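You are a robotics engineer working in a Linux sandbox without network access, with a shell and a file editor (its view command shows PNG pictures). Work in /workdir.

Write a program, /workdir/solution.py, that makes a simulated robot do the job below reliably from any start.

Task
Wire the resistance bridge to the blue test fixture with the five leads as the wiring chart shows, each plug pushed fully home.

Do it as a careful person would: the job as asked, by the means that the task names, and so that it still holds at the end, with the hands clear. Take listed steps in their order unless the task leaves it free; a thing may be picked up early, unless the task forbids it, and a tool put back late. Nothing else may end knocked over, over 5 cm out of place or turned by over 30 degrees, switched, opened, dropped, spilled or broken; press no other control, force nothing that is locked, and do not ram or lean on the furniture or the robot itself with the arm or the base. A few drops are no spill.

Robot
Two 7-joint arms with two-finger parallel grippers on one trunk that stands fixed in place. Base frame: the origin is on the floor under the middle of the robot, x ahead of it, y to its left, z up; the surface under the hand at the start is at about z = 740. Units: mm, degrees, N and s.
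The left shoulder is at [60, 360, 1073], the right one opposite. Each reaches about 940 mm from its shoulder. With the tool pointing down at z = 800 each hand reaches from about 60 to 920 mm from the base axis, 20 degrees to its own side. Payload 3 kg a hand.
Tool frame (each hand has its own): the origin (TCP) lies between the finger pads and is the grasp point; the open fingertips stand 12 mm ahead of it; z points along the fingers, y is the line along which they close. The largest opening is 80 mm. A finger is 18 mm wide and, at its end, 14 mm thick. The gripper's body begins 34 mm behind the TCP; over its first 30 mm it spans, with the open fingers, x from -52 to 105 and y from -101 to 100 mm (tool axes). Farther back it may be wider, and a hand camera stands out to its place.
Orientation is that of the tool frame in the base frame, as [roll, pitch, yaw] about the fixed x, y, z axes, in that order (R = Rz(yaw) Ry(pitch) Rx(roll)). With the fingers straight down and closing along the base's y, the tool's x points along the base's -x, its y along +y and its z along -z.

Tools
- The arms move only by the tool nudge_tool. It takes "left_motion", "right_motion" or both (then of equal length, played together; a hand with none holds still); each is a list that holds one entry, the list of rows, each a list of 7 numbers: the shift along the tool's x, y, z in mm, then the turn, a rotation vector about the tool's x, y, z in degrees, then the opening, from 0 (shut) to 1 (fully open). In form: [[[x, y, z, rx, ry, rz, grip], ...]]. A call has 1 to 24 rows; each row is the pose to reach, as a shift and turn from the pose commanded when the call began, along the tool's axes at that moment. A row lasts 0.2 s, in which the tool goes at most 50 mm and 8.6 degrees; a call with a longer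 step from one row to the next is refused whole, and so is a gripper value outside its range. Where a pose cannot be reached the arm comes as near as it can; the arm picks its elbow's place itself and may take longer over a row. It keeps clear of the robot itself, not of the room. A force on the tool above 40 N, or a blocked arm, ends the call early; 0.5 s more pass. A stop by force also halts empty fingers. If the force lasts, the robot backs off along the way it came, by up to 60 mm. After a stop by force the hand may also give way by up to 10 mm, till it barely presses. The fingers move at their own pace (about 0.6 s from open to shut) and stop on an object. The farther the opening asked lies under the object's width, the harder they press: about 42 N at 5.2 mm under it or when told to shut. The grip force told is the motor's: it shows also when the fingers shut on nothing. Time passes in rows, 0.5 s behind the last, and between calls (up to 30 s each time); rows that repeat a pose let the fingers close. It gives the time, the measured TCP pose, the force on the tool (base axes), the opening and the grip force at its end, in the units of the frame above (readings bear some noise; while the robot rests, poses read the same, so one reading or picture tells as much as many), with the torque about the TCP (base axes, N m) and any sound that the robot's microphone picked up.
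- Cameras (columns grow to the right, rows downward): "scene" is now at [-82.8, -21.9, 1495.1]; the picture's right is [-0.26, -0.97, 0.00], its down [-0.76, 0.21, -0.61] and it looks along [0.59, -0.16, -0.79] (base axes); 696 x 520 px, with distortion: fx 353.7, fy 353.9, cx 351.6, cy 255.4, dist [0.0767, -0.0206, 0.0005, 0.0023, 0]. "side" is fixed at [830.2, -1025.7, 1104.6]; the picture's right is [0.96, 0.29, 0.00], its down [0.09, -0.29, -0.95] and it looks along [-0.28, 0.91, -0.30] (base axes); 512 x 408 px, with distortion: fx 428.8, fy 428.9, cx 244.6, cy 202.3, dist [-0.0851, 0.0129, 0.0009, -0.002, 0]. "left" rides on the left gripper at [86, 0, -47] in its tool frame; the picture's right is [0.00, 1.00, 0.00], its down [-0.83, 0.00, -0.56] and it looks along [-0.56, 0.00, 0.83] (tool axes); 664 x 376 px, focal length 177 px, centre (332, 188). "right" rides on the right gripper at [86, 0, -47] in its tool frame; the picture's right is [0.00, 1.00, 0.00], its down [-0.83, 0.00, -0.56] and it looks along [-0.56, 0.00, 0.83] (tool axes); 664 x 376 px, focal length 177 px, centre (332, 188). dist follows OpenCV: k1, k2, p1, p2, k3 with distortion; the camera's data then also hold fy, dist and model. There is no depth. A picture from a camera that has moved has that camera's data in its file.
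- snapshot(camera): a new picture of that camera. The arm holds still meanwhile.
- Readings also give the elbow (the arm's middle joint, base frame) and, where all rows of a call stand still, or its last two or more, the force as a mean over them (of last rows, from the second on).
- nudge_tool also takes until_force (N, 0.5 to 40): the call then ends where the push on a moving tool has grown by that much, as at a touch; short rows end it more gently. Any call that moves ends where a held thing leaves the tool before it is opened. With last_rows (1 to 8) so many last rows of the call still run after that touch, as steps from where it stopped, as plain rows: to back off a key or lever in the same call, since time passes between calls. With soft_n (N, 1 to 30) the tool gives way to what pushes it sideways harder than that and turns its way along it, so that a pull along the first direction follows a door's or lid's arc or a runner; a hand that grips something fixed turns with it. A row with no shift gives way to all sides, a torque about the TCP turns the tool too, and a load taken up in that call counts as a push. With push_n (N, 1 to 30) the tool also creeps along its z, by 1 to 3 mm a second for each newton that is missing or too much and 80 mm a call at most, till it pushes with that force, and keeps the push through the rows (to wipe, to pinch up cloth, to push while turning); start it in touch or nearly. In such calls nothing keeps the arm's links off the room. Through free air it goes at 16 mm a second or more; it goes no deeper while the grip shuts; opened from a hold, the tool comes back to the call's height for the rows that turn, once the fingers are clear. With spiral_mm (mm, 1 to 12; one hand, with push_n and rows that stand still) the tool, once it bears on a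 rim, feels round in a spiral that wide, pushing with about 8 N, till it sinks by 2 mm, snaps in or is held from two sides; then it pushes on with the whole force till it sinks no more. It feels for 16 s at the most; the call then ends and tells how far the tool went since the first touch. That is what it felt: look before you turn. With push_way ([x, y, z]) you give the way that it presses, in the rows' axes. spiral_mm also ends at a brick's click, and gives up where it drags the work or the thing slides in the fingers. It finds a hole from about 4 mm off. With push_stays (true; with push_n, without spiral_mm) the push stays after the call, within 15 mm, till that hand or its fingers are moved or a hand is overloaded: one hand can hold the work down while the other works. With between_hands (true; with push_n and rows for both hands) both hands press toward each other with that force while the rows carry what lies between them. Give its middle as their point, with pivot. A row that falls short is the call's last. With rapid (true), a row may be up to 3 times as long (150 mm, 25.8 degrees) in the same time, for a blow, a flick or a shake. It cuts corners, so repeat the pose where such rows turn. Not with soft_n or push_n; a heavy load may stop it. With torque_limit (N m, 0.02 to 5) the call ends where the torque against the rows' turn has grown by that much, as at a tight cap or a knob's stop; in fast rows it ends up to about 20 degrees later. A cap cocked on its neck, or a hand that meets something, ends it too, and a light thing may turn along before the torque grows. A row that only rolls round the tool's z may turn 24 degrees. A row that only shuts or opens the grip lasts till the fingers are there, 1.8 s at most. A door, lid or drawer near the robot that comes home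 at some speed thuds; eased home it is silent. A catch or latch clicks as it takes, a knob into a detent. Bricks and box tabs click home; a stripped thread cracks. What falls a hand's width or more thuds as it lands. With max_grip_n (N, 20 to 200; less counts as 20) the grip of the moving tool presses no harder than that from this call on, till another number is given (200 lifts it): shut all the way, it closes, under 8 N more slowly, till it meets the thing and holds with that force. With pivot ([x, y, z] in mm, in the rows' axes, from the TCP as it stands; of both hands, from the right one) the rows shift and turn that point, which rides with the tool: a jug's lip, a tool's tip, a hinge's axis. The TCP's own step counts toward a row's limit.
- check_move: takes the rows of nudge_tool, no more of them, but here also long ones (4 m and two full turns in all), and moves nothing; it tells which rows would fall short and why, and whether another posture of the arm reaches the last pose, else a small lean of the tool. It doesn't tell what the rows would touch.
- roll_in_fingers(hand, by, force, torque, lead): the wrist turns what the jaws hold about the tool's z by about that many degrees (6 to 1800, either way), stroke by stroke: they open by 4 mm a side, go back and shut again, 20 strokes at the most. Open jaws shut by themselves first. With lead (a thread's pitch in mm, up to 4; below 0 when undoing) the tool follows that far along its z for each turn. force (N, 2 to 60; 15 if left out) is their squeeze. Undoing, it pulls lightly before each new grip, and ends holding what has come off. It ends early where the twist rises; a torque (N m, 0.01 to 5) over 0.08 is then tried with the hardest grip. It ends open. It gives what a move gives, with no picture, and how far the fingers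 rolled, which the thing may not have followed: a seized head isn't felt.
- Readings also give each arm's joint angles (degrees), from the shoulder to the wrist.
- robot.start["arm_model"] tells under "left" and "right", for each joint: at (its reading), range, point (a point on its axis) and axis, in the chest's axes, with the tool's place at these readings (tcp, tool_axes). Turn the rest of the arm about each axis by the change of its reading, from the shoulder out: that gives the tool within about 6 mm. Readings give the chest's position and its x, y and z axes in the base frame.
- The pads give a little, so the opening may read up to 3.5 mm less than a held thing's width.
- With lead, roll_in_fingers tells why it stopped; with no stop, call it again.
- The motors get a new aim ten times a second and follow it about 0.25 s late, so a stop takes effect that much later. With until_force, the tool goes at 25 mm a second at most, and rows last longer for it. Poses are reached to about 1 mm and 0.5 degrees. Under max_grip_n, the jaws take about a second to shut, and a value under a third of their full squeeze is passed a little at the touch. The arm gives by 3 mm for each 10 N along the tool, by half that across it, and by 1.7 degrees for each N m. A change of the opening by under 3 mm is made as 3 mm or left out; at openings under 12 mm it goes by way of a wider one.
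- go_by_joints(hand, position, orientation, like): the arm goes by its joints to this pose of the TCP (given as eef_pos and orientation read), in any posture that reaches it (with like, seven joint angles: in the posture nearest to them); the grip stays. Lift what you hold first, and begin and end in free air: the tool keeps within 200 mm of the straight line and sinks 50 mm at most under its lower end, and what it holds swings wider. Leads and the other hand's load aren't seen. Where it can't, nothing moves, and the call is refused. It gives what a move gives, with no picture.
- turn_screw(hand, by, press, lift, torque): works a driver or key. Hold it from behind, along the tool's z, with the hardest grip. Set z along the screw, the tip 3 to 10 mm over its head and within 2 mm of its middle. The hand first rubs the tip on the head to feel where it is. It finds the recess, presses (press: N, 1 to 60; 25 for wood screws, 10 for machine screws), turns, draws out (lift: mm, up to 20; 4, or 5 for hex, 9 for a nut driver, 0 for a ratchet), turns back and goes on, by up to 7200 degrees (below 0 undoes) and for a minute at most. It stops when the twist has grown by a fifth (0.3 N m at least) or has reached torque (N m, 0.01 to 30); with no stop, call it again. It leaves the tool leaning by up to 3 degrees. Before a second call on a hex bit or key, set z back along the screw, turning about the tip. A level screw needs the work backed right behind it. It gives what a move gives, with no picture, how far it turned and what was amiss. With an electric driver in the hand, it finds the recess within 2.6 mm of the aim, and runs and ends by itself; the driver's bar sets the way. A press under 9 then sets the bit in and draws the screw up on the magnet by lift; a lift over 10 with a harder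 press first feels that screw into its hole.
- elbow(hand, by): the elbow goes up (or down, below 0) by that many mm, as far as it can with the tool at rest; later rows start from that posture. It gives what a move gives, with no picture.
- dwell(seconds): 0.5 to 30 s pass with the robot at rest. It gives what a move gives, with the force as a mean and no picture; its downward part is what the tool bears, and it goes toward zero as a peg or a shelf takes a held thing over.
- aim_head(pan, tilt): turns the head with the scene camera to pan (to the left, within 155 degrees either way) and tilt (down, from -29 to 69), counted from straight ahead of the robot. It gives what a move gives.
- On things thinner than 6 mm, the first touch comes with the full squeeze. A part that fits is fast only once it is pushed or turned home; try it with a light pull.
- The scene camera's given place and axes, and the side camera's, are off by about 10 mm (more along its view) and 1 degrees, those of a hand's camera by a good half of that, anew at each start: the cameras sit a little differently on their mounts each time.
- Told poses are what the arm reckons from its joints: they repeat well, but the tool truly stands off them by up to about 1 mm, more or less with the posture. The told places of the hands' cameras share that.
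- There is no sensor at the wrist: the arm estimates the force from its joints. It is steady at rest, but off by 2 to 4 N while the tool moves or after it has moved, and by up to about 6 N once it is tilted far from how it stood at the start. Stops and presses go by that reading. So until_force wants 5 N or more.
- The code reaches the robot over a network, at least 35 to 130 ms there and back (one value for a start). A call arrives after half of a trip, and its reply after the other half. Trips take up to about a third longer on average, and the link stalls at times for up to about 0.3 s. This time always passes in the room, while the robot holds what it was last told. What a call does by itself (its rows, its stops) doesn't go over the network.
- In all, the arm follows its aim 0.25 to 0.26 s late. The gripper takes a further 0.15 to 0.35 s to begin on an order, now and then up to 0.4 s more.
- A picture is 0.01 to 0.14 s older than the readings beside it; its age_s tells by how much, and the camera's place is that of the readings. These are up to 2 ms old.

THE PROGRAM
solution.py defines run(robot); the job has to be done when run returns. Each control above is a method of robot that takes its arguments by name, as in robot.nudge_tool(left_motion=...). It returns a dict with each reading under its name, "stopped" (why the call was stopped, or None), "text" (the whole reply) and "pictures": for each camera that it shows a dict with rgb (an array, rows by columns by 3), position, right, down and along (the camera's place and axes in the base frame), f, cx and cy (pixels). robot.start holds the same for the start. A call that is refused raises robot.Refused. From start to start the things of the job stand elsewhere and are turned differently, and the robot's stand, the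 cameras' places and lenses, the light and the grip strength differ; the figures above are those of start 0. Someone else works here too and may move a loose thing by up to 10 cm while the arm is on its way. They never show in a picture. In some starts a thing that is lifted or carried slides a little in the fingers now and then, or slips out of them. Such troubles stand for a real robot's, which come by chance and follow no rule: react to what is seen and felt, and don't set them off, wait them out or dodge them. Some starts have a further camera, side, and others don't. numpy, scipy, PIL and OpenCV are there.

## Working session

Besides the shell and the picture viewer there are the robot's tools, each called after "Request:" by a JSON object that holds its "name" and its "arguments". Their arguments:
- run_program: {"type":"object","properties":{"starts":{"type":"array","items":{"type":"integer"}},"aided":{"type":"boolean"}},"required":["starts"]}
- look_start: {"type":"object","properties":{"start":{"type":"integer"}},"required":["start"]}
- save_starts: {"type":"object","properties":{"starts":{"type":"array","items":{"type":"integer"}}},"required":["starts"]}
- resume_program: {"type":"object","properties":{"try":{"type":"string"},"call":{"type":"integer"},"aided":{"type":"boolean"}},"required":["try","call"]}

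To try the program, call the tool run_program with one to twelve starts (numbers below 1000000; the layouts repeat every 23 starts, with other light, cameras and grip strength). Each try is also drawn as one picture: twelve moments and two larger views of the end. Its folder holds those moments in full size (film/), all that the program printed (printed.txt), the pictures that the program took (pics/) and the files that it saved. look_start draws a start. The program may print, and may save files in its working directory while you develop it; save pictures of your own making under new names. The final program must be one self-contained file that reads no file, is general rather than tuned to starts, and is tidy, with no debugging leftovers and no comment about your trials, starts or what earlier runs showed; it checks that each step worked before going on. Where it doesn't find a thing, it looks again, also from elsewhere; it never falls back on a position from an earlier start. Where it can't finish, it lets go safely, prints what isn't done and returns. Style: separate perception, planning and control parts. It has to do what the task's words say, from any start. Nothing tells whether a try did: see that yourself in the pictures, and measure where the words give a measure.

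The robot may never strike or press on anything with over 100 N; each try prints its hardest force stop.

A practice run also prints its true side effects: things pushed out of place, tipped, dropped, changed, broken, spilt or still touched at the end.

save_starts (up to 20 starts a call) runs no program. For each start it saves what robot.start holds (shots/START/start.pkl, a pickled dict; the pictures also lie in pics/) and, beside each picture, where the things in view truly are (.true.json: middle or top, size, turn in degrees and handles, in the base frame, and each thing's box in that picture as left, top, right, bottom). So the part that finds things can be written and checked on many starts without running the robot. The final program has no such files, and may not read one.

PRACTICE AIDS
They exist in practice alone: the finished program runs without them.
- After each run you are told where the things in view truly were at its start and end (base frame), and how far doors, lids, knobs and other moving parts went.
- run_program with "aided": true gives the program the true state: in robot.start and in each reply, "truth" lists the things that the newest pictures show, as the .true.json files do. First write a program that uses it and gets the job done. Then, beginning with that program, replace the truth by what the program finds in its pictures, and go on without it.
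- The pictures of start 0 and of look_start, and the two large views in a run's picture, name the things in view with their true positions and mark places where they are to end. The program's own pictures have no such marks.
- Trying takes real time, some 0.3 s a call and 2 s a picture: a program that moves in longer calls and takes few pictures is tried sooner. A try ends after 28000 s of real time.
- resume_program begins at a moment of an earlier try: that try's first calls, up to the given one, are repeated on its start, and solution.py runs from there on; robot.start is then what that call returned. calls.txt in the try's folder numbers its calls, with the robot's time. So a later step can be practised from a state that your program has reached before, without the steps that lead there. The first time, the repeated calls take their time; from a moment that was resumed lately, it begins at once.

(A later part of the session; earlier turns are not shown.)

```bash
cd /workdir && wc -l src/*.py && cat src/q_job.py
```

```text
  185 src/a_geometry.py
  172 src/b_sockets.py
  321 src/c_leads.py
  147 src/d_print.py
  333 src/h_plan.py
  127 src/m_arm.py
  159 src/n_scout.py
  271 src/p_hand.py
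  216 src/q_job.py
 1931 total

# =============================================================================
# Control: the job
# =============================================================================

PARKED = Pose(np.array([180.0, 650.0, 1100.0]), 0.0, 0.0)
MAX_ROUNDS, MAX_SETBACKS, MAX_RESCUES, PATIENCE = 80, 12, 4, 3
PROUD = 3.4


@dataclass(eq=False)
class End:
    """One end of a lead, the socket that it is for, and how it has gone so far."""
    colour: str
    box: int
    index: int
    plug: Plug = None
    setbacks: float = 0.0
    rescues: int = 0
    tried: list = field(default_factory=list)
    at_socket: bool = False
    hemmed: bool = False

    def __str__(self):
        return f"the {self.colour} lead to socket {self.index + 1} of the {BOX_NAMES[self.box]}"


class Job:
    """Works through the ends of the leads, looking again before each action."""

    def __init__(self, robot):
        self.robot, self.arm = robot, Arm(robot, "right")
        self.scout = Scout(self.arm)
        self.bench = self.handler = self.top = None
        self.ends, self.stepped = [], set()

    def prepare(self):
        Arm(self.robot, "left").go(PARKED)
        self.arm.take_posture()
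        self.arm.opening = RELEASE_OPENING
        self.scout.survey()
        self.bench, self.handler = self.scout.bench, Handler(self.arm, self.scout)
        self.ends = [End(*end) for end in working_order(self.scout.chart())]

    def is_done(self, end):
        return (end.box, end.index) in self.bench.plugged

    def mark_done(self, end):
        self.bench.plugged[end.box, end.index] = end.colour
        end.at_socket = False

    def open_ends(self):
        return [end for end in self.ends if not self.is_done(end)]

    def partner(self, end):
        return next(other for other in self.ends if other.colour == end.colour and other is not end)

    def find_ends(self):
        """Looks over the table and gives each open end its loose plug, the left one to the bridge."""
        self.top, frame = self.scout.overview(), self.bench.frame
        for end in self.ends:
            end.plug = None
        for colour in COLOURS:
            ends = sorted((end for end in self.open_ends() if end.colour == colour and not end.at_socket),
                          key=lambda end: end.box)
            plugs = find_plugs(self.top, colour, 5) if ends else []
            plugs = [plug for plug in plugs if plug.score > PLAIN_PLUG[colour] - 0.1]
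            plugs = sorted(likeliest_ends(self.top, plugs, len(ends)), key=lambda plug: frame.local(plug.middle)[0])
            if len(plugs) == 1 and len(ends) == 2 and frame.local(plugs[0].middle)[0] > 130:
                ends = ends[1:]
            for end, plug in zip(ends, plugs):
                end.plug = plug

    def cable_of(self, end, plug):
        """The way along an end's cable, from its plug, or else from where it is last seen."""
        if plug:
            return trace_cable(self.top, plug)
        other = self.partner(end)
        if self.is_done(other):
            panel = self.bench.panels[other.box]
            place = panel.point((other.index - 2) * SOCKET_PITCH, -25, PLUG_RADIUS)
            return cable_end(self.top, Plug(end.colour, place, panel.heading))
        return other.plug and cable_end(self.top, other.plug)

    def plan(self, end, may_insert):
        """Takes a close look at the end's plug, and finds the next action for it."""
        cable, near, plug = self.cable_of(end, end.plug), None, None
        if end.plug or (cable is not None and self.bench.frame.local(cable[0])[1] > BRINK):
            near, plug = self.scout.close_up(end.colour, end.plug.middle if end.plug else cable[0])
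        cable, limit = self.cable_of(end, plug), 9.0 + 2 * end.setbacks
        log('   plug', plug and (self.bench.frame.local(plug.middle)[:2], int(plug.heading), '%.2f' % plug.score), 'unseen' * (not end.plug))
        if cable is None:
            return None
        top = self.scout.strip(self.top.views + near.views) if near else self.top
        planner = Planner(self.bench, top, end)
        action = planner.best(plug, cable, limit, may_insert)
        if action and action.kind == INSERT:
            action = planner.best(self.scout.measure(near, plug), cable, limit, may_insert)
        return action

    def recover(self, end):
        """Pushes home a plug that has been left in its socket, if it is there."""
        end.at_socket = self.scout.seated(end.box)[end.index] == end.colour
        if end.at_socket:
            log('   reseat')
            self.handler.reseat(end)
            self.mark_done(end)

    def advance(self, end, may_insert=True):
        """One action for an end whose plug lies loose."""
        action, end.hemmed = self.plan(end, may_insert and not end.hemmed), False
        if action is None:
            raise Mishap("there is no way to take it just now")
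        log('  ', action.kind, '%.1f beh %d hd %d lean %d op %d' % (action.cost, action.behind, action.pose.heading, action.pose.lean, action.opening), self.bench.frame.local(action.pose.position)[:2], action.end and (self.bench.frame.local(action.end.position)[:2], int(action.end.heading)))
        end.tried.append(action)
        if action.kind == INSERT:
            self.handler.insert(action, end)
            self.mark_done(end)
        else:
            (self.handler.shift if action.kind == SHIFT else self.handler.rake)(action)
            end.setbacks += 0.5

    def unhook(self, handle):
        """Steps a box back over a cable, with a seated plug for a handle."""
        self.scout.face_box(handle.box)
        self.handler.step_box_back(handle)
        self.stepped.add(handle.box)
        self.scout.face_box(handle.box)

    def teeters(self, end):
        """Whether an end's plug lies so near the table's edge that a cable might drag it over."""
        margin = 27.0 if self.is_done(self.partner(end)) else 13.0
        return (self.bench.frame.local(end.plug.middle)[1] < TABLE_EDGE + margin
                and end.plug.score > PLAIN_PLUG[end.colour] + 0.05)

    def next_step(self, hopeful):
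        """The end to work on next, and what to call for it.

        A lead that is hooked under a box waits till a seated plug can serve to lift the box.  An end
        that gives trouble lets the others go first.  A plug that may fall or be boxed in is first moved.
        """
        for end in hopeful:
            if end.at_socket:
                return end, self.recover
        self.find_ends()
        hooks = {end.colour: hooked_behind(self.bench, end.plug) for end in hopeful
                 if end.plug and hooked_behind(self.bench, end.plug)}
        hooks = {colour: hook for colour, hook in hooks.items() if hook[0] not in self.stepped}
        for (box, side), handle in itertools.product(hooks.values(), self.ends):
            if (handle.box == box and self.is_done(handle) and side * (handle.index - 2) >= 0
                    and handle.setbacks < MAX_SETBACKS):
                log('unhook', hooks)
                return handle, self.unhook
        end = min(hopeful, key=lambda end: (end.colour in hooks, end.setbacks // PATIENCE))
        for other in hopeful:
            if (other is not end and other.plug and other.colour not in hooks and other.rescues < MAX_RESCUES
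                    and (self.teeters(other) or would_box_in(self.bench, end.box, end.index, other.plug.middle))):
                log('rescue before', end)
                return other, self.rescue
        return end, self.advance

    def rescue(self, end):
        end.rescues += 1
        self.advance(end, may_insert=False)

    def attempt(self, end, step):
        log(end, 't=%.0f' % self.arm.reply['time_s'])
        try:
            step(end)
        except (Mishap, self.robot.Refused) as mishap:
            print(f"Setback with {end}: {mishap}")
            log('   MISHAP', mishap)
            self.handler.let_go()
            end.hemmed = isinstance(mishap, Hemmed)
            end.setbacks += 1
            if not end.hemmed:
                self.scout.find_boxes()

    def inspect(self):
        """Looks at both panels, and reopens the ends whose plugs have come out or stand proud."""
        for box in (FIXTURE, BRIDGE):
            colours, protrusions = self.scout.seated(box), self.scout.protrusions(box)
            log('inspect', box, colours)
            for end in (end for end in self.ends if end.box == box):
                if colours[end.index] is None:
                    del self.bench.plugged[box, end.index]
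                elif protrusions[end.index] > PROUD:
                    del self.bench.plugged[box, end.index]
                    end.at_socket, end.setbacks = True, max(end.setbacks, MAX_SETBACKS - 2)

    def work(self):
        self.prepare()
        for _ in range(MAX_ROUNDS):
            if not self.open_ends():
                self.inspect()
            hopeful = [end for end in self.open_ends() if end.setbacks < MAX_SETBACKS]
            if not hopeful:
                break
            self.attempt(*self.next_step(hopeful))

    def leave(self):
        """Lets go, and takes the hand up out of the way."""
        if self.handler:
            self.handler.let_go()
            self.arm.go(Pose(self.bench.frame.point(130, -220, 300), unwound(self.bench.frame.heading), 0.0))


def run(robot):
    job = Job(robot)
    try:
        job.work()
    except Exception as reason:     # whatever ends the work, the hand has to let go
        print(f"Not done: {reason}")
    job.leave()
    for end in job.open_ends():
        print(f"Not done: {end}")
```

```bash
cd /workdir && cat src/c_leads.py src/n_scout.py
```

```text
# =============================================================================
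# Perception: leads and plugs
# =============================================================================

def ramp(values, low, high):
    return np.clip((values - low) / (high - low), 0.0, 1.0)


def colour_shares(rgb):
    """How much each pixel of a white-balanced image looks like each bright lead."""
    red, green, blue = np.moveaxis(rgb / (rgb.max(axis=-1, keepdims=True) + 6.0), -1, 0)
    return {"red": ramp(red - np.maximum(green, blue), 0.2, 0.45),
            "yellow": ramp(np.minimum(red, green) - blue, 0.24, 0.44),
            "green": ramp(green - np.maximum(red, blue), 0.08, 0.24),
            "blue": ramp(blue - red, 0.32, 0.5)}


def behind_hand(view, points):
    """Whether points are out of the picture or may be hidden by the fingers."""
    column, row = np.moveaxis(view.project(points) - view.centre, -1, 0)
    reach = (view.opening / 2 + 14) * 1.8 + 20 + 1.1 * (row - 42)
    return (row > 140) | (row < -186) | (np.abs(column) > 330) | ((row > 42) & (np.abs(column) < reach))


class TopView:
    """A patch of the table seen from straight above, pieced together from views."""

    def __init__(self, views, bench, low, high, step):
        self.views, self.frame, self.low, self.step = views, bench.frame, np.array(low, float), step
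        self.eye = views[0].position if len(views) == 1 else None
        right, inward = np.meshgrid(*(np.arange(a, b, step) for a, b in zip(low, high)))
        self.places = self.frame.point(right[..., None], inward[..., None], PLUG_RADIUS - 1.0)
        nearest = np.full(right.shape, np.inf)
        self.shares = {name: np.zeros(right.shape, np.float32) for name in COLOURS + ("pin",)}
        for view in views:
            hidden = behind_hand(view, self.places)
            for block in bench.boxes() + bench.seated_plugs():
                hidden |= Block(block.frame, np.subtract(block.low, 2), np.add(block.high, 2)).hides(
                    view.position, self.places)
            distance = np.where(hidden, np.inf, np.linalg.norm(self.places - view.position, axis=-1))
            rgb = np.nan_to_num(view.sample(view.rgb, self.places)) / bench.white.astype(np.float32)
            for name, share in self.classify(rgb, hidden).items():
                np.copyto(self.shares[name], share, where=distance < nearest, casting="unsafe")
            nearest = np.minimum(nearest, distance)
        self.seen = np.isfinite(nearest)

    def disc(self, width):
        size = 2 * int(width / self.step / 2) + 1
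        return cv2.getStructuringElement(cv2.MORPH_ELLIPSE, (size, size))

    def classify(self, rgb, hidden):
        rgb = cv2.GaussianBlur(rgb, (0, 0), 0.6 / self.step) + 1.0
        shares = colour_shares(rgb)
        lightest, darkest = rgb.max(axis=-1), rgb.min(axis=-1)
        other = hidden | (sum(shares.values()) > 0.3)
        mat = np.where(other, np.median(lightest[~other]), lightest)
        ground = cv2.medianBlur(np.clip(mat, 1, 255).astype(np.uint8), 2 * int(25 / self.step) + 1)
        shares["black"] = np.clip(np.log(ground / lightest) / 0.35, -0.2, 2.0)
        light, long = np.clip(np.log(darkest / ground) / 0.5, -0.4, 1.5), np.ones((1, int(35 / self.step)), np.uint8)
        edges = np.maximum(*(cv2.morphologyEx(light, cv2.MORPH_OPEN, line) for line in (long, long.T)))
        shares["pin"] = light - np.maximum(edges, 0)
        return shares

    def pixels(self, points):
        """Where points show.  With a single view, their height counts."""
        if self.eye is not None:
            rays = points - self.eye
            points = self.eye + rays * (self.places[0, 0, 2] - self.eye[2]) / rays[..., 2:]
        return (self.frame.local(points)[..., :2] - self.low) / self.step

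    def value(self, image, points):
        column, row = np.moveaxis(self.pixels(points), -1, 0)
        return ndimage.map_coordinates(image, [row, column], order=1)

    def pin_mask(self):
        share = self.shares["pin"]
        return (cv2.morphologyEx(share, cv2.MORPH_TOPHAT, self.disc(8)) > 0.4) & (share > 0.15)

    def lead_mask(self, colour):
        """Where a lead of this colour shows.  Black must stand out from shadows."""
        share = self.shares[colour]
        if colour == "black":
            share = cv2.morphologyEx(share, cv2.MORPH_TOPHAT, self.disc(17))
        return cv2.morphologyEx((share > 0.6).astype(np.uint8), cv2.MORPH_OPEN, self.disc(2.5)) > 0


# What tells a plug from above.  Each cue is a strip that has to stand out against one or two
# others; a strip is (back, front, from, to) along and across the plug.
PLUG_CUES = (
    ("lead", (-16, 9, 3.5, 6), [(-16, 9, 8, 10)]),
    ("lead", (-16, 9, -6, -3.5), [(-16, 9, -10, -8)]),
    ("lead", (5, 9, -5, 5), [(12, 16, -5, 5)]),
    ("lead", (-16.5, -12, -6, 6), [(-29, -23, 5, 7), (-29, -23, -7, -5)]),
    ("lead", (-40, -22, -1, 1), [(-40, -26, 5, 7), (-40, -26, -7, -5)]),
    ("pin", (12.5, 26, -0.8, 0.8), [(12.5, 26, 3.5, 5.5), (12.5, 26, -5.5, -3.5)]),
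)


def plug_scores(top, colour, middles, headings, dips=0.0):
    """How much it looks as if a plug lay at each of these poses, from 0 to 1."""
    dips = np.radians(dips + 0.0 * headings)[:, None]
    axes = np.cos(dips) * direction(headings) - np.sin(dips) * UP
    sides = np.cross(axes, -UP if top.eye is None else middles - top.eye)
    origins = top.pixels(middles)
    lengthwise, crosswise = (top.pixels(middles + way / np.linalg.norm(way, axis=1, keepdims=True)) - origins
                             for way in (axes, sides))
    maps = np.stack([origins, lengthwise, crosswise], axis=-1).transpose(1, 0, 2).astype(np.float32)

    def mean(image, strip):
        along, across = np.meshgrid(np.linspace(*strip[:2], 5), np.linspace(*strip[2:], 4))
        columns, rows = maps @ np.array([np.ones(along.size), along.ravel(), across.ravel()], np.float32)
        return cv2.remap(image, columns, rows, cv2.INTER_LINEAR).mean(axis=1)

    logs = []
    for kind, strip, others in PLUG_CUES:
        image = top.shares[colour if kind == "lead" else kind]
        contrasts = [mean(image, strip) - mean(image, other) for other in others]
        contrast = np.min(contrasts, axis=0)
        if kind == "lead":
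            contrast = (contrast + np.mean(contrasts, axis=0)) / 2
        logs.append(np.log(0.04 + np.tanh(1.3 * np.maximum(contrast, 0))))
    return np.exp(np.mean(logs, axis=0))


def refine_plug(tops, plug):
    """The best pose near that of the plug, with its score.  Two views also give its height and dip."""
    near, lifts = range(-3, 4), range(-3, 4) if len(tops) > 1 else [0]
    grid = np.array(list(itertools.product((-2, 0, 2), near, near, lifts, lifts)), float)
    for size in (1.0, 1.0, 0.5, 0.3, 0.15):
        steps = size * grid * [1.5, 0.7, 2.0, 1.0, 3.5]
        middles = plug.along(steps[:, :1]) + steps[:, 1:2] * direction(plug.heading + 90) + steps[:, 3:4] * UP
        headings, dips = plug.heading + steps[:, 2], plug.dip + steps[:, 4]
        scores = np.mean([plug_scores(top, plug.colour, middles, headings, dips) for top in tops], axis=0)
        best = np.argmax(scores)
        plug = Plug(plug.colour, middles[best], wrap(headings[best]), float(scores[best]), dips[best])
    return plug


def resting(plug, table):
    """A plug's pose from two views, brought in line with how a plug can lie.

    Its shadow and its drooping cable make the back of a plug look low, most of all a black one.
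    """
    bias, doubt = (6.0, 3.5) if plug.colour == "black" else (1.8, 2.2)
    dip = plug.dip + bias if abs(plug.dip + bias) > doubt else 0.0
    height = table + PLUG_RADIUS + (BODY_FRONT if dip > 0 else BODY_BACK) * np.sin(np.radians(dip))
    on_cable = plug.middle[2] > height + 2.8
    return replace(plug, middle=plug.middle if on_cable else np.append(plug.middle[:2], height), dip=dip)


def guesses_by_body(top, colour, count):
    """Coarse matches for a plug, searched wherever its colour is thick."""
    stride = max(1, round(2.0 / top.step))
    body = cv2.GaussianBlur(top.shares[colour], (0, 0), 4.0 / top.step)[::stride, ::stride]
    seeds = top.places[::stride, ::stride][body > (0.3 if colour == "black" else 0.6)][:30000] + UP
    if len(seeds) == 0:
        return
    headings = np.arange(0.0, 360.0, 10.0)
    scores = np.array([plug_scores(top, colour, seeds, np.full(len(seeds), heading)) for heading in headings])
    best = scores.max(axis=0)
    for _ in range(count):
        peak = np.argmax(best)
        if best[peak] > 0.1:
            yield Plug(colour, seeds[peak], headings[np.argmax(scores[:, peak])])
        best[np.linalg.norm(seeds - seeds[peak], axis=1) < 25] = 0


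def guesses_by_pin(top, colour):
    """A plug at either end of each bright streak that could be a pin."""
    _, labels = cv2.connectedComponents(top.pin_mask().astype(np.uint8))
    for label in np.nonzero(np.bincount(labels.ravel())[1:] * top.step ** 2 > 18)[0] + 1:
        places = top.places[labels == label]
        middle = places.mean(axis=0)
        axis = np.linalg.svd(places - middle, full_matrices=False)[2][0]
        if 8 < np.ptp(places @ axis) < 24:
            for way in (axis, -axis):
                yield Plug(colour, middle - (PIN_TIP + BODY_FRONT) / 2 * way + UP, heading_of(way))


def guesses_by_cable(colour, cable):
    """A plug at the end of a cable that has been followed from its other plug."""
    if cable is not None and len(cable) > 5:
        for k in range(3):
            yield Plug(colour, cable[k], heading_of(cable[k] - cable[k + 3]))


def weighed(plug, cable):
    """A match, marked down if it lies on the middle of a cable that has been followed to its end."""
    if cable is None or len(cable) < 40:
        return plug
    distances = np.linalg.norm(cable - plug.middle, axis=1)
    return replace(plug, score=plug.score - 0.27 * (distances[:3].min() > 20 and distances[7:].min() < 18))


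def find_plugs(top, colour, count, cable=None):
    """The best few matches for a loose plug of this colour, best first."""
    guesses = itertools.chain(guesses_by_body(top, colour, count + 3), guesses_by_pin(top, colour),
                              guesses_by_cable(colour, cable))
    plugs = []
    for plug in sorted((weighed(refine_plug([top], guess), cable) for guess in guesses), key=lambda plug: -plug.score):
        if all(np.linalg.norm(plug.middle - better.middle) > 18 for better in plugs):
            plugs.append(plug)
    return plugs[:count]


def trace_cable(top, plug, length=420.0, stride=10.0):
    """Points along the cable, from the plug's end on."""
    share = cv2.GaussianBlur(top.lead_mask(plug.colour).astype(np.float32), (0, 0), 1.5 / top.step)
    bends = np.arange(-24.0, 24.1, 3.0)
    paths = plug.along(PLUG_END)[None, None]
    headings, scores = np.array([plug.heading + 180.0]), np.zeros(1)
    for _ in range(int(length / stride)):
        turns = (headings[:, None] + bends).ravel()
        parents = np.repeat(np.arange(len(paths)), len(bends))
        steps = stride * direction(turns)
        probes = paths[parents, -1][:, None] + steps[:, None] * np.array([0.33, 0.67, 1.0])[:, None]
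        gains = scores[parents] + top.value(share, probes).mean(axis=1) - np.tile((bends / 35) ** 2, len(paths))
        order = np.argsort(-gains)
        cells = np.round(np.column_stack([probes[order, -1, :2] / 1.5, turns[order] / 8]))
        keep = order[np.sort(np.unique(cells, axis=0, return_index=True)[1])[:120]]
        paths = np.concatenate([paths[parents[keep]], probes[keep, -1:]], axis=1)
        headings, scores = turns[keep], gains[keep]
    return paths[0]


def shows_at(top, colour, places):
    return top.value(cv2.dilate(top.lead_mask(colour).astype(np.float32), top.disc(5)), places) > 0.5


def cable_end(top, other):
    """Follows a cable from its other plug to where it is last seen, and gives the way back from there."""
    path = trace_cable(top, other, 480.0)
    runs = np.nonzero(np.convolve(shows_at(top, other.colour, path), np.ones(3), "valid") == 3)[0]
    return path[:runs[-1] + 3][::-1] if len(runs) else None


def lead_bulk(top):
    """Where each lead lies: 1 for its cable and 4 for a plug."""
    def graded(mask):
        _, labels, stats, _ = cv2.connectedComponentsWithStats(cv2.morphologyEx(mask, cv2.MORPH_OPEN, top.disc(9)))
        plugs = (labels > 0) & (stats[labels, cv2.CC_STAT_AREA] * top.step ** 2 > 150)
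        return (mask + 3 * plugs).astype(np.float32)

    bulk = {name: graded(top.lead_mask(name).astype(np.uint8)) for name in COLOURS[:4]}
    casters = np.sqrt(sum(bulk.values())) + 2.0 * top.pin_mask() + 6.0 * ~top.seen
    shadow = cv2.GaussianBlur(casters.astype(np.float32), (0, 0), 4.5 / top.step)
    dark = cv2.morphologyEx(top.shares["black"] - 1.3 * shadow, cv2.MORPH_TOPHAT, top.disc(31))
    dark = ((dark > 0.85) & (top.shares["black"] > 1.0) & (shadow < 1.0)).astype(np.uint8)
    dark &= cv2.erode(top.seen.astype(np.uint8), top.disc(56))
    dark = cv2.morphologyEx(dark, cv2.MORPH_CLOSE, top.disc(8)) | (top.lead_mask("black") & (shadow < 0.05))
    bulk["black"] = graded(cv2.morphologyEx(dark, cv2.MORPH_OPEN, top.disc(2.5)))
    return bulk


def lead_clutter(top, colour):
    """What the leads of other colours put in the way of the fingers."""
    bulk, pins = lead_bulk(top), top.pin_mask()
    clutter = np.max([bulk[name] for name in COLOURS if name != colour], axis=0)
    _, labels = cv2.connectedComponents(pins.astype(np.uint8))
    touching = np.isin(labels, labels[cv2.dilate(clutter, top.disc(9)) > 1])
    return np.maximum(clutter, 2 * (pins & touching & (cv2.dilate(clutter, top.disc(46)) > 1)), dtype=np.float32)


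def bright_colour(rgb):
    """The bright colour that most of these white-balanced pixels have, or None."""
    shares = {name: share.mean() for name, share in colour_shares(np.nan_to_num(rgb)).items()}
    return max(shares, key=shares.get) if max(shares.values()) > 0.45 else None


def seated_colour(view, bench, box, index):
    """The colour of the plug in a socket, or None, from a picture of the panel from in front and above."""
    panel, right = bench.panels[box], (index - 2) * SOCKET_PITCH
    body = view.sample(view.rgb, panel.point(right + np.arange(-3.0, 3.1)[None, :, None],
                                             np.arange(-26.0, -14.0)[:, None, None], SOCKET_HEIGHT))
    paper = median_colour(view, panel.point(np.arange(-100.0, 100.0)[None, :, None], 0.0, 48.0))
    return bright_colour(body / bench.white) or ("black" if np.median(body) < 0.5 * paper.mean() else None)


def seated_length(view, panel, index):
    """How far a plug's body stands out of its socket, from a picture taken from above."""
    right, eye = (index - 2) * SOCKET_PITCH, panel.local(view.position)
    widening = np.hypot(1.0, (eye[0] - right) / (eye[2] - SOCKET_HEIGHT))
    lengths, shares = np.arange(20.0, 52.0, 0.5), []

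    def strip(offset):
        rights = right + widening * (offset + np.array([-0.5, 0.0, 0.5]))
        places = panel.point(rights[None, :, None], -lengths[:, None, None], SOCKET_HEIGHT)
        return view.sample(view.rgb, places).mean(axis=1)

    for side in (-1, 1):
        flank, ground = strip(5.0 * side), strip(10.0 * side)
        body = flank[:8].mean(axis=0) - ground
        shares.append(np.clip(((flank - ground) * body).sum(axis=1) / ((body ** 2).sum(axis=1) + 1), 0, 1))
    return lengths[np.argmax(np.cumsum(np.min(shares, axis=0) - 0.6))]


def held_colour(view, bench, hand, back):
    """The colour of the plug between the fingers, given the place of its body's back."""
    steps = np.arange(-3.0, 3.1, 0.5)
    places = back + steps[None, :, None] * hand.axes[:, 1] + steps[:, None, None] * UP
    return bright_colour(view.sample(view.rgb, places) / bench.white) or "black"


def hangs_on_fingers(before, after):
    """Whether anything beyond the fingertips has moved while the fingers opened between two pictures."""
    column, row = before.centre.astype(int)
    old, new = (cv2.GaussianBlur(view.rgb, (0, 0), 1.0)[row - 60:row + 34, column - 130:column + 130]
                for view in (before, after))
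    near = np.ones((5, 5), np.uint8)
    change = np.maximum(new - cv2.dilate(old, near), cv2.erode(old, near) - new).max(axis=-1)
    log('    hangs', (change > 0.2 * np.median(old)).sum())
    return (change > 0.2 * np.median(old)).sum() > 60


def likeliest_ends(top, plugs, count):
    """Of several matches for a plug, those that look best and have a long cable behind them."""
    def merit(plug):
        mask = cv2.dilate(top.lead_mask(plug.colour).astype(np.float32), top.disc(3))
        return plug.score + 0.3 * top.value(mask, trace_cable(top, plug, 150.0)).mean()
    return sorted(plugs, key=merit, reverse=True)[:count]

# =============================================================================
# Control: looking
# =============================================================================

CAMERA = np.array([86.0, 0.0, -47.0])
SEARCH_POSES = [Pose(np.array([x, y, NOMINAL_TABLE + 250.0]), heading, 20.0) for x, y, heading in (
    (450, -150, 20), (450, 0, 20), (400, -300, 45), (450, -150, -20), (400, 150, -10), (450, 100, 55))]
SURVEY_VIEWS = (((10, -170, 150), -40, 10), ((0, -130, 190), 0, -20), ((0, -160, 150), 45, 10))
LABEL_HEIGHTS = ((49.5, 62.0), (49.0, 64.0))
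FRONT_VIEW, FURTHER_VIEWS = (0, -165, 165), ((0, -250, 190), (-100, -220, 180), (100, -220, 180))
PLAIN_MATCH, SURE_MATCH, FAR_MOVE = 0.55, 0.66, 12.0
PLAIN_PLUG = {colour: 0.62 if colour == "black" else 0.5 for colour in COLOURS}


class Scout:
    """Takes the hand's camera round the bench and keeps what is known of it up to date."""

    def __init__(self, arm):
        self.arm, self.mount = arm, Mount()
        self.bench, self.faces = None, []

    def view(self):
        return View(self.arm.picture(), self.mount, self.arm.opening)

    def look(self, frame, place, turn, lean):
        """A picture with the camera at a place in a panel's frame."""
        heading = unwound(frame.heading + turn)
        pose = within_reach(Pose(frame.point(*place) - hand_axes(heading, lean) @ CAMERA, heading, lean))
        for lost in (False, True):
            self.arm.keep_posture(lost)
            if self.arm.go(pose):
                break
        return self.view()

    def look_down(self, right, inward):
        """A picture of the table around a place in the bench's frame."""
        return self.look(self.bench.frame, (right + 25, min(inward, -45), 185), 90, -10)

    def search(self):
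        """Looks about till one picture shows both rows of sockets; gives the bridge's first."""
        for pose in SEARCH_POSES:
            self.arm.go(pose)
            for row in find_panels(self.view(), NOMINAL_TABLE):
                for right in (0, 130, -130):
                    view = self.look(row, (right, -200, 170), 0, 15)
                    panels = find_panels(view, NOMINAL_TABLE)
                    if len(panels) == 2:
                        return view, sorted(panels, key=lambda panel: blueness(view, panel))
        raise Unfinished("the bridge and the fixture weren't found")

    def survey(self):
        """Measures the camera's mount and both panels, afresh if the pictures don't agree."""
        for _ in range(3):
            first, panels = self.search()
            between = Panel((panels[BRIDGE].middle + panels[FIXTURE].middle) / 2, panels[BRIDGE].heading)
            views = [first] + [self.look(between, *stand) for stand in SURVEY_VIEWS]
            fronts = [self.look(panel, (0, -140, 118), 0, 30) for panel in panels]
            mount = Mount()
            for _ in range(3):
                mount, panels, misses = calibrate(views + fronts, panels, mount)
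            if (len(misses) >= 20 and np.median(np.abs(misses)) < 0.8
                    and all(len(sight_sockets(*seen)) >= 4 for seen in zip(fronts, panels))):
                self.mount, self.bench = mount, Bench(panels[BRIDGE], panels, mat_colour(views[2], between))
                self.faces = [Face(*seen) for seen in zip(fronts, panels, LABEL_HEIGHTS)]
                return
        raise Unfinished("the sockets couldn't be measured")

    def chart(self):
        """Reads the wiring chart, from further places if need be."""
        for place in ((130, -40, 380), (70, -60, 400), (190, -60, 400), (130, -120, 330)):
            wiring = read_chart(self.look(self.bench.frame, place, 0, 36), self.bench, self.faces)
            if wiring:
                return wiring
        raise Unfinished("the wiring chart couldn't be read")

    def follow(self, view, box, proof=PLAIN_MATCH):
        """Notes where a picture shows a box to stand; gives how far it has moved, or None if it isn't seen.

        A move is only believed if the match is as good as the proof asked for.
        """
        known, face, plugged = self.bench.panels[box], self.faces[box], self.bench.plugged_sockets(box)
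        score, panel = face.locate(view, known, 8, plugged)
        if score < SURE_MATCH:
            score, panel = max((score, panel), face.locate(view, known, 110, plugged), key=lambda pair: pair[0])
        aside, inward, _ = known.local(panel.middle)
        log('    follow', box, '%.2f' % score, known.local(panel.middle)[:2], '%.1f' % (panel.heading - known.heading))
        moved = abs(aside) > 1.5 or abs(inward) > 3.0 or abs(panel.heading - known.heading) > 2.0
        if score < (proof if moved else PLAIN_MATCH):
            return None
        if moved:
            self.bench.panels[box] = panel
        return np.hypot(aside, inward)

    def face_box(self, box):
        """A picture of a box's panel from in front, wherever the box now stands."""
        places = [FRONT_VIEW] + list(FURTHER_VIEWS)
        for _ in range(8):
            view = self.look(self.bench.panels[box], places[0], 0, 20)
            moved = self.follow(view, box)
            if moved is not None and moved < FAR_MOVE and places[0] == FRONT_VIEW:
                return view
            places = places[1:] + places[:1] if moved is None else [FRONT_VIEW] + list(FURTHER_VIEWS)
        raise Unfinished(f"the {BOX_NAMES[box]} wasn't found again")

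    def find_boxes(self):
        for box in (FIXTURE, BRIDGE):
            self.face_box(box)

    def strip(self, views):
        """The whole strip of table in front of the boxes."""
        return TopView(views, self.bench, (-230, -290), (560, 90), 1.25)

    def overview(self):
        rights = sorted((-130, 60, 250, 440), reverse=self.bench.frame.local(self.arm.position)[0] > 150)
        return self.strip([self.look_down(right, -110) for right in rights])

    def around(self, view, place, reach):
        right, inward, _ = self.bench.frame.local(place)
        return TopView([view], self.bench, (right - reach, max(inward - reach, -320)),
                       (right + reach, inward + reach), 1.0)

    def close_up(self, colour, place):
        """The table around a place, and the plug of this colour there, if any; from aside if it is hidden."""
        for aside in (0, 85, -70):
            for _ in range(2):
                right, inward, _ = self.bench.frame.local(place)
                top = self.around(self.look_down(right + aside, inward), place, 125)
                plug = next((plug for plug in find_plugs(top, colour, 1) if plug.score > PLAIN_PLUG[colour]), None)
                if plug is None or np.linalg.norm((plug.middle - place)[:2]) < 50:
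                    break
                place = plug.middle
            if plug:
                break
        return top, plug

    def measure(self, top, plug):
        """The plug with its height and dip, from a second picture taken from its side."""
        frame = self.bench.frame
        side = min(direction(plug.heading + 90), direction(plug.heading - 90), key=lambda way: way @ frame.inward)
        right, inward, _ = frame.local(plug.along(-25) + 130 * side)
        view = self.look(frame, (right, inward, 185), plug.heading - frame.heading, -10)
        aside = self.around(view, plug.middle, 70)
        measured = refine_plug([top, aside], plug)
        log('   measure %.2f -> %.2f dip %.1f lift %.1f' % (plug.score, measured.score, measured.dip, measured.middle[2] - plug.middle[2]), (measured.middle - plug.middle)[:2])
        return resting(measured, self.bench.table) if measured.score > 0.8 * plug.score else plug

    def seated(self, box):
        """The colour of the plug in each socket of a box, or None."""
        view = self.face_box(box)
        return [seated_colour(view, self.bench, box, index) for index in range(5)]

    def protrusions(self, box):
        """How much further than the others each of a box's five plugs stands out."""
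        panel = self.bench.panels[box]
        view = self.look(panel, (0, -90, 195), 0, 0)
        lengths = np.array([seated_length(view, panel, index) for index in range(5)])
        log('   lengths', lengths)
        return lengths - np.median(lengths)
```

```bash
cd /workdir && cat src/h_plan.py
```

```text
# =============================================================================
# Planning: room and reach
# =============================================================================

SHOULDER = np.array([60.0, -360.0, 1073.0])
ARM_SPAN, WRIST_OFFSET, HAND_LENGTH = 708.0, 88.0, 210.0
UPPER_ARM, FOREARM, FOREARM_KINK = 326.6, 392.8, 12.1
ELBOW_SWING = 60.0      # inwards from straight up, which keeps the wrist from flipping over
ROLL_RANGE, LEAST_BEND, LEAST_ELBOW_HEADING = (-209.0, 119.0), 15.0, 18.0
TRAVEL_HEIGHT, CLEAR_HEIGHT = 122.0, 180.0
RELEASE_OPENING = 24.0
FINGER_THICKNESS = 14.0
HOME_DEPTH = 16.5

# The parts of the hand, each an outline in the tool's (x, z) with a half width along y.
HAND_PARTS = (
    ([(-32, -100), (-32, -64), (-26, -34), (26, -34), (32, -64), (32, -100)], 101),
    ([(-25, -44), (-52, -44), (-52, -82)], 16),
    ([(25, -88), (69, -58), (86, -47), (106, -64), (87, -80)], 22),
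    ([(-52, -190), (-52, -90), (52, -90), (52, -190)], 52),
)
HAND_POINTS = np.array([(x, y, z) for outline, half in HAND_PARTS for a, b in zip(outline, outline[1:])
                        for x, z in np.linspace(a, b, int(np.hypot(*np.subtract(a, b)) / 10) + 2)
                        for y in np.linspace(-half, half, half // 6 + 2)])


def finger_points(opening):
    return np.array([(x, side * (opening / 2 + share * (FINGER_THICKNESS + 0.45 * (12 - z))), z)
                     for x in (-9, 9) for z in (12, 0, -12, -24) for side in (-1, 1) for share in (0, 0.5, 1)])


def touch_height(lean):
    """The TCP's height over the table when the fingertips touch it."""
    return 12.0 * np.cos(np.radians(lean)) + 9.0 * abs(np.sin(np.radians(lean)))


def spare_reach(pose):
    """How much further the arm could stretch in this pose."""
    z = pose.axes[:, 2]
    span = pose.position - HAND_LENGTH * z - SHOULDER
    return ARM_SPAN - np.hypot(np.linalg.norm(np.cross(span, z)) - WRIST_OFFSET, span @ z)


def posture(pose):
    """The elbow's place, the wrist's bend and the hand's roll in this pose, with the elbow swung inwards."""
    x, y, z = pose.axes.T
    flange, swing = pose.position - HAND_LENGTH * z, np.radians(ELBOW_SWING)
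    forearm = direction(heading_of(flange - SHOULDER) - 30.0)
    for _ in range(5):
        offset = unit(forearm - (forearm @ z) * z)
        wrist = flange - WRIST_OFFSET * offset
        span, along = min(np.linalg.norm(wrist - SHOULDER), ARM_SPAN), unit(wrist - SHOULDER)
        out = np.cos(swing) * unit(UP - along[2] * along) + np.sin(swing) * direction(heading_of(along) + 90.0)
        angle = np.arccos((span ** 2 + FOREARM ** 2 - UPPER_ARM ** 2) / (2 * span * FOREARM))
        elbow = wrist - FOREARM * (np.cos(angle) * along - np.sin(angle) * out)
        angle += np.radians(FOREARM_KINK)
        forearm = np.cos(angle) * along - np.sin(angle) * out
    level = heading_of(forearm) - pose.heading
    roll = level + wrap(np.degrees(np.arctan2(offset @ y, -offset @ x)) - level)
    return elbow, np.degrees(np.arccos(forearm @ z)), roll


def joints_allow(pose):
    elbow, bend, roll = posture(pose)
    return (heading_of(elbow - SHOULDER) > LEAST_ELBOW_HEADING and bend > LEAST_BEND
            and ROLL_RANGE[0] + 12 < roll < ROLL_RANGE[1] - 12)


def has_room(bench, pose, opening, margin=2.5):
    """Whether the hand can come down to this pose without meeting a box, a seated plug or the table."""
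    if min(spare_reach(pose), spare_reach(pose.shifted(40 * UP)) + 5) < margin - 2.5:
        return False
    body = pose.position + HAND_POINTS @ pose.axes.T
    if body[:, 2].min() < bench.table + 7.5:
        return False
    points = np.concatenate([body, pose.position + finger_points(opening) @ pose.axes.T])
    points = points[points[:, 2] < bench.table + 110 + margin]
    return (all(box.distance(points).min() > margin for box in bench.boxes())
            and all(plug.distance(points).min() > margin - 2 for plug in bench.seated_plugs(bottom=0))
            and joints_allow(pose))


def clears(boxes, pose):
    """Whether the hand's body keeps off these boxes."""
    return all(box.distance(pose.position + HAND_POINTS @ pose.axes.T).min() > 0 for box in boxes)


def within_reach(pose):
    """The pose, drawn towards the shoulder as far as the arm needs."""
    while spare_reach(pose) < 0:
        pose = pose.shifted(5.0 * unit((SHOULDER - pose.position) * [1, 1, 0]))
    return pose


# =============================================================================
# Planning: what to do with a lead
# =============================================================================

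INSERT, SHIFT, RAKE = "insert", "shift", "rake"
INSERT_LEAN, STEEPER_LEANS, RESEAT_LEANS = 26.0, (17.0, 9.0), (34.0, 40.0, 45.0)
TABLE_EDGE = -265.0
BRINK = TABLE_EDGE + 25.0       # a cable that is lost from sight further out than this hangs over the edge
LANDING_AREA = ((-165.0, -225.0), (440.0, -100.0))


@dataclass
class Hold:
    """How a plug sits in the hand: its tip in the tool's axes, and the lean at which it is level."""
    tip: np.ndarray
    lean: float

    @classmethod
    def usual(cls, lean):
        return cls(np.array([PIN_TIP + 10.0, 0.0, PLUG_RADIUS - touch_height(lean)]) @ hand_axes(0.0, lean), lean)

    def at_socket(self, panel, index, depth):
        """The pose in which the plug's tip is this deep in a socket."""
        tip = panel.socket(index) + depth * panel.inward
        return Pose(tip - hand_axes(panel.heading, self.lean) @ self.tip, unwound(panel.heading), self.lean)


def passes_bridge(bench, box, index, lean):
    """Whether the hand can push a plug home at this lean.  Its ends are slimmer than HAND_PARTS has them."""
    depth = HOME_DEPTH if box == BRIDGE else HOME_DEPTH - 12.0
    return clears(bench.boxes(), Hold.usual(lean).at_socket(bench.panels[box], index, depth))


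def insert_leans(bench, box, index):
    steeper = STEEPER_LEANS if box == FIXTURE else ()
    return [INSERT_LEAN] + [lean for lean in steeper if passes_bridge(bench, box, index, lean)]


def reseat_lean(bench, box, index):
    return next((lean for lean in RESEAT_LEANS if passes_bridge(bench, box, index, lean)), RESEAT_LEANS[-1])


@dataclass
class Action:
    """Fingers come down at a pose.  They then insert the plug, or shift or rake the lead to the end pose."""
    kind: str
    pose: Pose
    opening: float
    cost: float
    behind: float = 0.0
    end: Pose = None
    plug: Plug = None
    detour: tuple = ()


class Planner:
    """Finds the best next action for one end of a lead.

    A plug that can't be taken as its socket needs is first brought into the open: the lead is
    lifted there by any part that the fingers can get at, or raked there with the fingertips.
    """

    def __init__(self, bench, top, end):
        self.bench, self.top, self.colour, self.tried = bench, top, end.colour, end.tried
        self.leans = insert_leans(bench, end.box, end.index)
        self.clutter = lead_clutter(top, end.colour)

    def on_table(self, place, heading, lean):
        return Pose(np.array([*place[:2], self.bench.table + touch_height(lean)]), unwound(heading), lean)

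    def crowding(self, places, headings, along, half_width):
        """The area of other leads in rectangles at these places, in units of a finger on a cable."""
        ahead, aside = (grid.ravel() for grid in np.meshgrid(np.arange(along[0], along[1] + 0.1, 2.0),
                                                             np.arange(-half_width, half_width + 0.1, 2.0)))
        angles = np.radians(np.atleast_1d(headings))[:, None]
        offsets = np.stack([ahead * np.cos(angles) - aside * np.sin(angles),
                            ahead * np.sin(angles) + aside * np.cos(angles), 0 * angles * ahead], axis=-1)
        return self.top.value(self.clutter, np.reshape(places, (-1, 1, 3)) + offsets).sum(axis=1) * 4.0 / 90.0

    def grasp(self, kind, place, heading, skew, lean, thickness, play, cost, behind):
        """A grasp whose fingers turn the lead by the skew as they shut."""
        opening = (thickness + 17 * abs(np.sin(np.radians(skew)))) / np.cos(np.radians(skew)) + 2 * play
        pose = self.on_table(place, heading + skew, lean)
        cost += abs(skew) / 30 + (skew / 30) ** 2 + self.awkwardness(kind, pose)
        crowding = self.crowding(pose.position, pose.heading, (-10, 12), opening / 2 + FINGER_THICKNESS + 1)[0]
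        cost += (3.0 if kind == INSERT else 2.0) * crowding
        return Action(kind, pose, max(opening, 16.0), cost, behind)

    def awkwardness(self, kind, pose):
        """The cost of a wrist near its stop, and of trying again what hasn't helped."""
        cost = max(0.0, abs(pose.heading - WRIST_MIDDLE) - 140) / 30
        for old in self.tried:
            turn = abs(wrap(2 * (pose.heading - old.pose.heading))) / 2
            if np.linalg.norm((pose.position - old.pose.position)[:2]) < 12 and turn < 35:
                cost += 1.5 if old.kind == kind and turn < 8 else 0.7
        return cost

    def cheapest(self, actions, limit):
        for action in sorted(actions, key=lambda action: action.cost):
            if action.cost < limit and has_room(self.bench, action.pose, action.opening):
                yield action

    def insertion(self, plug, limit):
        """The best grasp from which the plug can go straight into its socket."""
        action = next(self.cheapest([
            self.grasp(INSERT, plug.along(-behind), plug.heading, skew, lean - plug.dip, 2 * PLUG_RADIUS, play,
                       abs(behind - 10) / 10 + (26 - lean) / 60 + (6 - play) / 8, behind)
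            for behind in (10, 7, 13) for skew in range(-30, 31, 10) for lean in self.leans
            for play in (6, 3.5)], limit), None)
        return action and replace(action, plug=plug)

    def stations(self, plug, cable):
        """Places along the lead, short of its other end: place, heading, distance behind the plug, thickness."""
        if plug:
            yield plug.along(20), plug.heading, -20, 4.0
            for behind in (-5, 2, 10):
                yield plug.along(-behind), plug.heading, behind, 2 * PLUG_RADIUS
        shown = shows_at(self.top, self.colour, cable)
        for k in range(1, len(cable) - 17, 2):
            if shown[k - 1:k + 2].all() and self.bench.frame.local(cable[k])[1] > TABLE_EDGE:
                yield cable[k], heading_of(cable[k - 1] - cable[k + 1]), 10 * k - PLUG_END, 4.0

    def shift(self, plug, cable, limit):
        """The best way to lift the lead's end and lay it down in the open."""
        actions = [self.grasp(SHIFT, place, heading + flip, skew, lean, thickness, 4.5,
                              2.0 + abs(lean) / 60 + max(behind - 10, 0) / 40 + (thickness < 5), behind)
                   for place, heading, behind, thickness in self.stations(plug, cable)
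                   for flip in (0, 180) for skew in range(-45, 46, 15)
                   for lean in ((-46, -35, -24, -12, 0, 12, 26) if behind < 30 else (-25, 0, 20))]
        for action in itertools.islice(self.cheapest(actions, limit), 6):
            action.end, cost = self.landing(action, cable)
            if action.end and action.cost + cost < limit:
                action.cost += cost
                return action
        return None

    def landing(self, action, cable):
        """Where to set down a held lead so that its plug can then be taken, and at what cost.

        A long end that lies close to the boxes can't be lifted clear.  It is drawn out, trailing.
        The more tries have failed, the more a clear place is worth.
        """
        grip, frame = action.pose, self.bench.frame
        trails = action.behind > 90 and frame.local(cable[0])[1] > LANDING_AREA[1][1]
        stub = action.behind if trails else min(action.behind, 140.0)
        anchor = cable[min(int(action.behind / 10) + 20, len(cable) - 1)]
        flip = 180.0 * (direction(grip.heading) @ (grip.position - anchor) < 0)
        grid = np.array(list(itertools.product(*(np.arange(a, b + 1, 8.0) for a, b in zip(*LANDING_AREA)),
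                                               (-20.0, 0.0, 20.0))))
        plugs = frame.point(grid[:, :1], grid[:, 1:2], PLUG_RADIUS)
        headings = heading_of((cable[0] - plugs if trails else plugs - anchor).T) + grid[:, 2]
        grips = plugs - stub * direction(headings)
        stretch = np.linalg.norm(grips - anchor, axis=1) - np.linalg.norm(grip.position - anchor)
        costs = ((np.maximum(stretch, 0 if trails else -np.inf) / 50) ** 2 + abs(grid[:, 2]) / 50
                 + np.linalg.norm(grips - grip.position, axis=1) / 150
                 + np.maximum(BRINK - frame.local(grips)[:, 1], 0) / 5 + np.maximum(BRINK + 35 - grid[:, 1], 0) / 60)
        near = np.argsort(costs)[:700]
        crowding = (0.5 * self.crowding(plugs[near], headings[near], (-24, 28), 12)
                    + 0.8 * self.crowding(plugs[near], headings[near], (-24, 6), 30))
        costs[near] += np.clip(len(self.tried) / 2, 1, 3) * crowding
        for k in near[np.argsort(costs[near])][:250]:
            end = self.on_table(grips[k], headings[k] + flip, grip.lean)
            later = self.on_table(plugs[k] - 10 * direction(headings[k]), headings[k], INSERT_LEAN)
            if (abs(end.heading - grip.heading) < 100 and has_room(self.bench, end, RELEASE_OPENING)
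                    and has_room(self.bench, later, RELEASE_OPENING, margin=12.0)):
                return end, costs[k]
        return None, np.inf

    def hoist(self, cable, limit):
        """Brings up a hanging end: pinched at the edge, it is swung high over the seated plug, and down beyond."""
        frame = self.bench.frame
        right, inward, _ = frame.local(cable[-1])
        actions = [self.grasp(SHIFT, place, heading + 180, skew, 0.0, 4.0, 6.0, behind / 15, behind)
                   for place, heading, behind, _ in self.stations(None, cable) for skew in range(-45, 46, 15)]
        for action in self.cheapest(actions, limit):
            tether = max(10.0 * len(cable) - action.behind, 150.0)
            height = SOCKET_HEIGHT + np.sqrt(tether ** 2 - 50.0 ** 2)
            action.detour = (replace(action.pose, position=frame.point(right, inward - 50, height)),)
            rights = right + np.array([-1, 1]) * np.sqrt(tether ** 2 - 100.0 ** 2)
            places = frame.point(np.clip(rights, *np.array(LANDING_AREA)[:, 0])[:, None], inward - 70, 0.0)
            for place in sorted(places, key=lambda place: -np.linalg.norm(place - action.pose.position)):
                action.end = self.on_table(place, action.pose.heading, 0.0)
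                if has_room(self.bench, action.end, RELEASE_OPENING):
                    return action
        return None

    def rake(self, plug, cable, limit):
        """The best stroke that draws the lead away from the boxes."""
        frame, actions = self.bench.frame, []
        for place, heading, behind, thickness in self.stations(plug, cable):
            for slant, (flip, lean), goal in itertools.product(range(-30, 31, 15), ((0, 26), (180, -46)),
                                                               (-85, -110, -135)):
                way = direction(frame.heading + 180 + slant)
                across = abs(way @ direction(heading + 90))
                length = (frame.local(place)[1] - goal) / np.cos(np.radians(slant))
                if across < 0.7 or length < 35 or behind < -10:
                    continue
                gap = 3 + thickness * (0.5 + abs(lean) / 90) + 20 * np.sqrt(1 - across ** 2) / across
                pose = self.on_table(place - gap * way, frame.heading + slant + flip, lean)
                cost = (4.0 + abs(behind - 10) / 50 + 0.7 * (thickness < 5) + abs(slant) / 40 + (goal + 135) / 50
                        + self.awkwardness(RAKE, pose)
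                        + 2.0 * self.crowding(pose.position, heading_of(way), (-8, 4), 22)[0]
                        + 0.4 * self.crowding(pose.position, heading_of(way), (0, gap + length + 6), 30)[0])
                actions.append(Action(RAKE, pose, 14.0, cost, behind, pose.shifted((gap + length) * way)))
        return next((action for action in self.cheapest(actions, limit) if all(
            has_room(self.bench, action.pose.towards(action.end, share), action.opening)
            for share in (0.25, 0.5, 0.75, 1.0))), None)

    def best(self, plug, cable, limit, may_insert=True):
        """The cheapest action of any kind.  The plug is None if only its cable shows."""
        if plug is None and self.bench.frame.local(cable[0])[1] < BRINK:
            return self.hoist(cable, limit) if self.colour in self.bench.plugged.values() else None
        action = self.insertion(plug, limit) if plug and may_insert else None
        for search in (self.shift, self.rake):
            action = search(plug, cable, action.cost if action else limit) or action
        return action


def hooked_behind(bench, plug):
    """The box and side (-1 or 1) of the foot behind which a plug's cable passes under a box, or None."""
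    for box, side in ((BRIDGE, -1), (FIXTURE, 1)):
        middle, back = bench.panels[box].local([plug.middle, plug.along(-1.0)])
        distance, closing = side * middle[0] - FOOT[0], side * (middle - back)[0]
        if 20 < distance < 120 and closing > 0.5 and middle[1] + (back - middle)[1] * distance / closing > FOOT[1]:
            return box, side
    return None


def would_box_in(bench, box, index, place):
    """Whether a plug in this socket would keep the hand from a loose plug at that place."""
    right, inward, _ = bench.panels[box].local(place)
    return abs(right - (index - 2) * SOCKET_PITCH) < 100 and inward > -85


def working_order(wiring):
    """(colour, box, socket) from the inner sockets outwards, so no cable hangs before a free socket."""
    ends = [(colour, box, sockets[box]) for colour, sockets in wiring.items() for box in (BRIDGE, FIXTURE)]
    return sorted(ends, key=lambda end: (4 - end[2] if end[1] == BRIDGE else end[2], end[1]))
```

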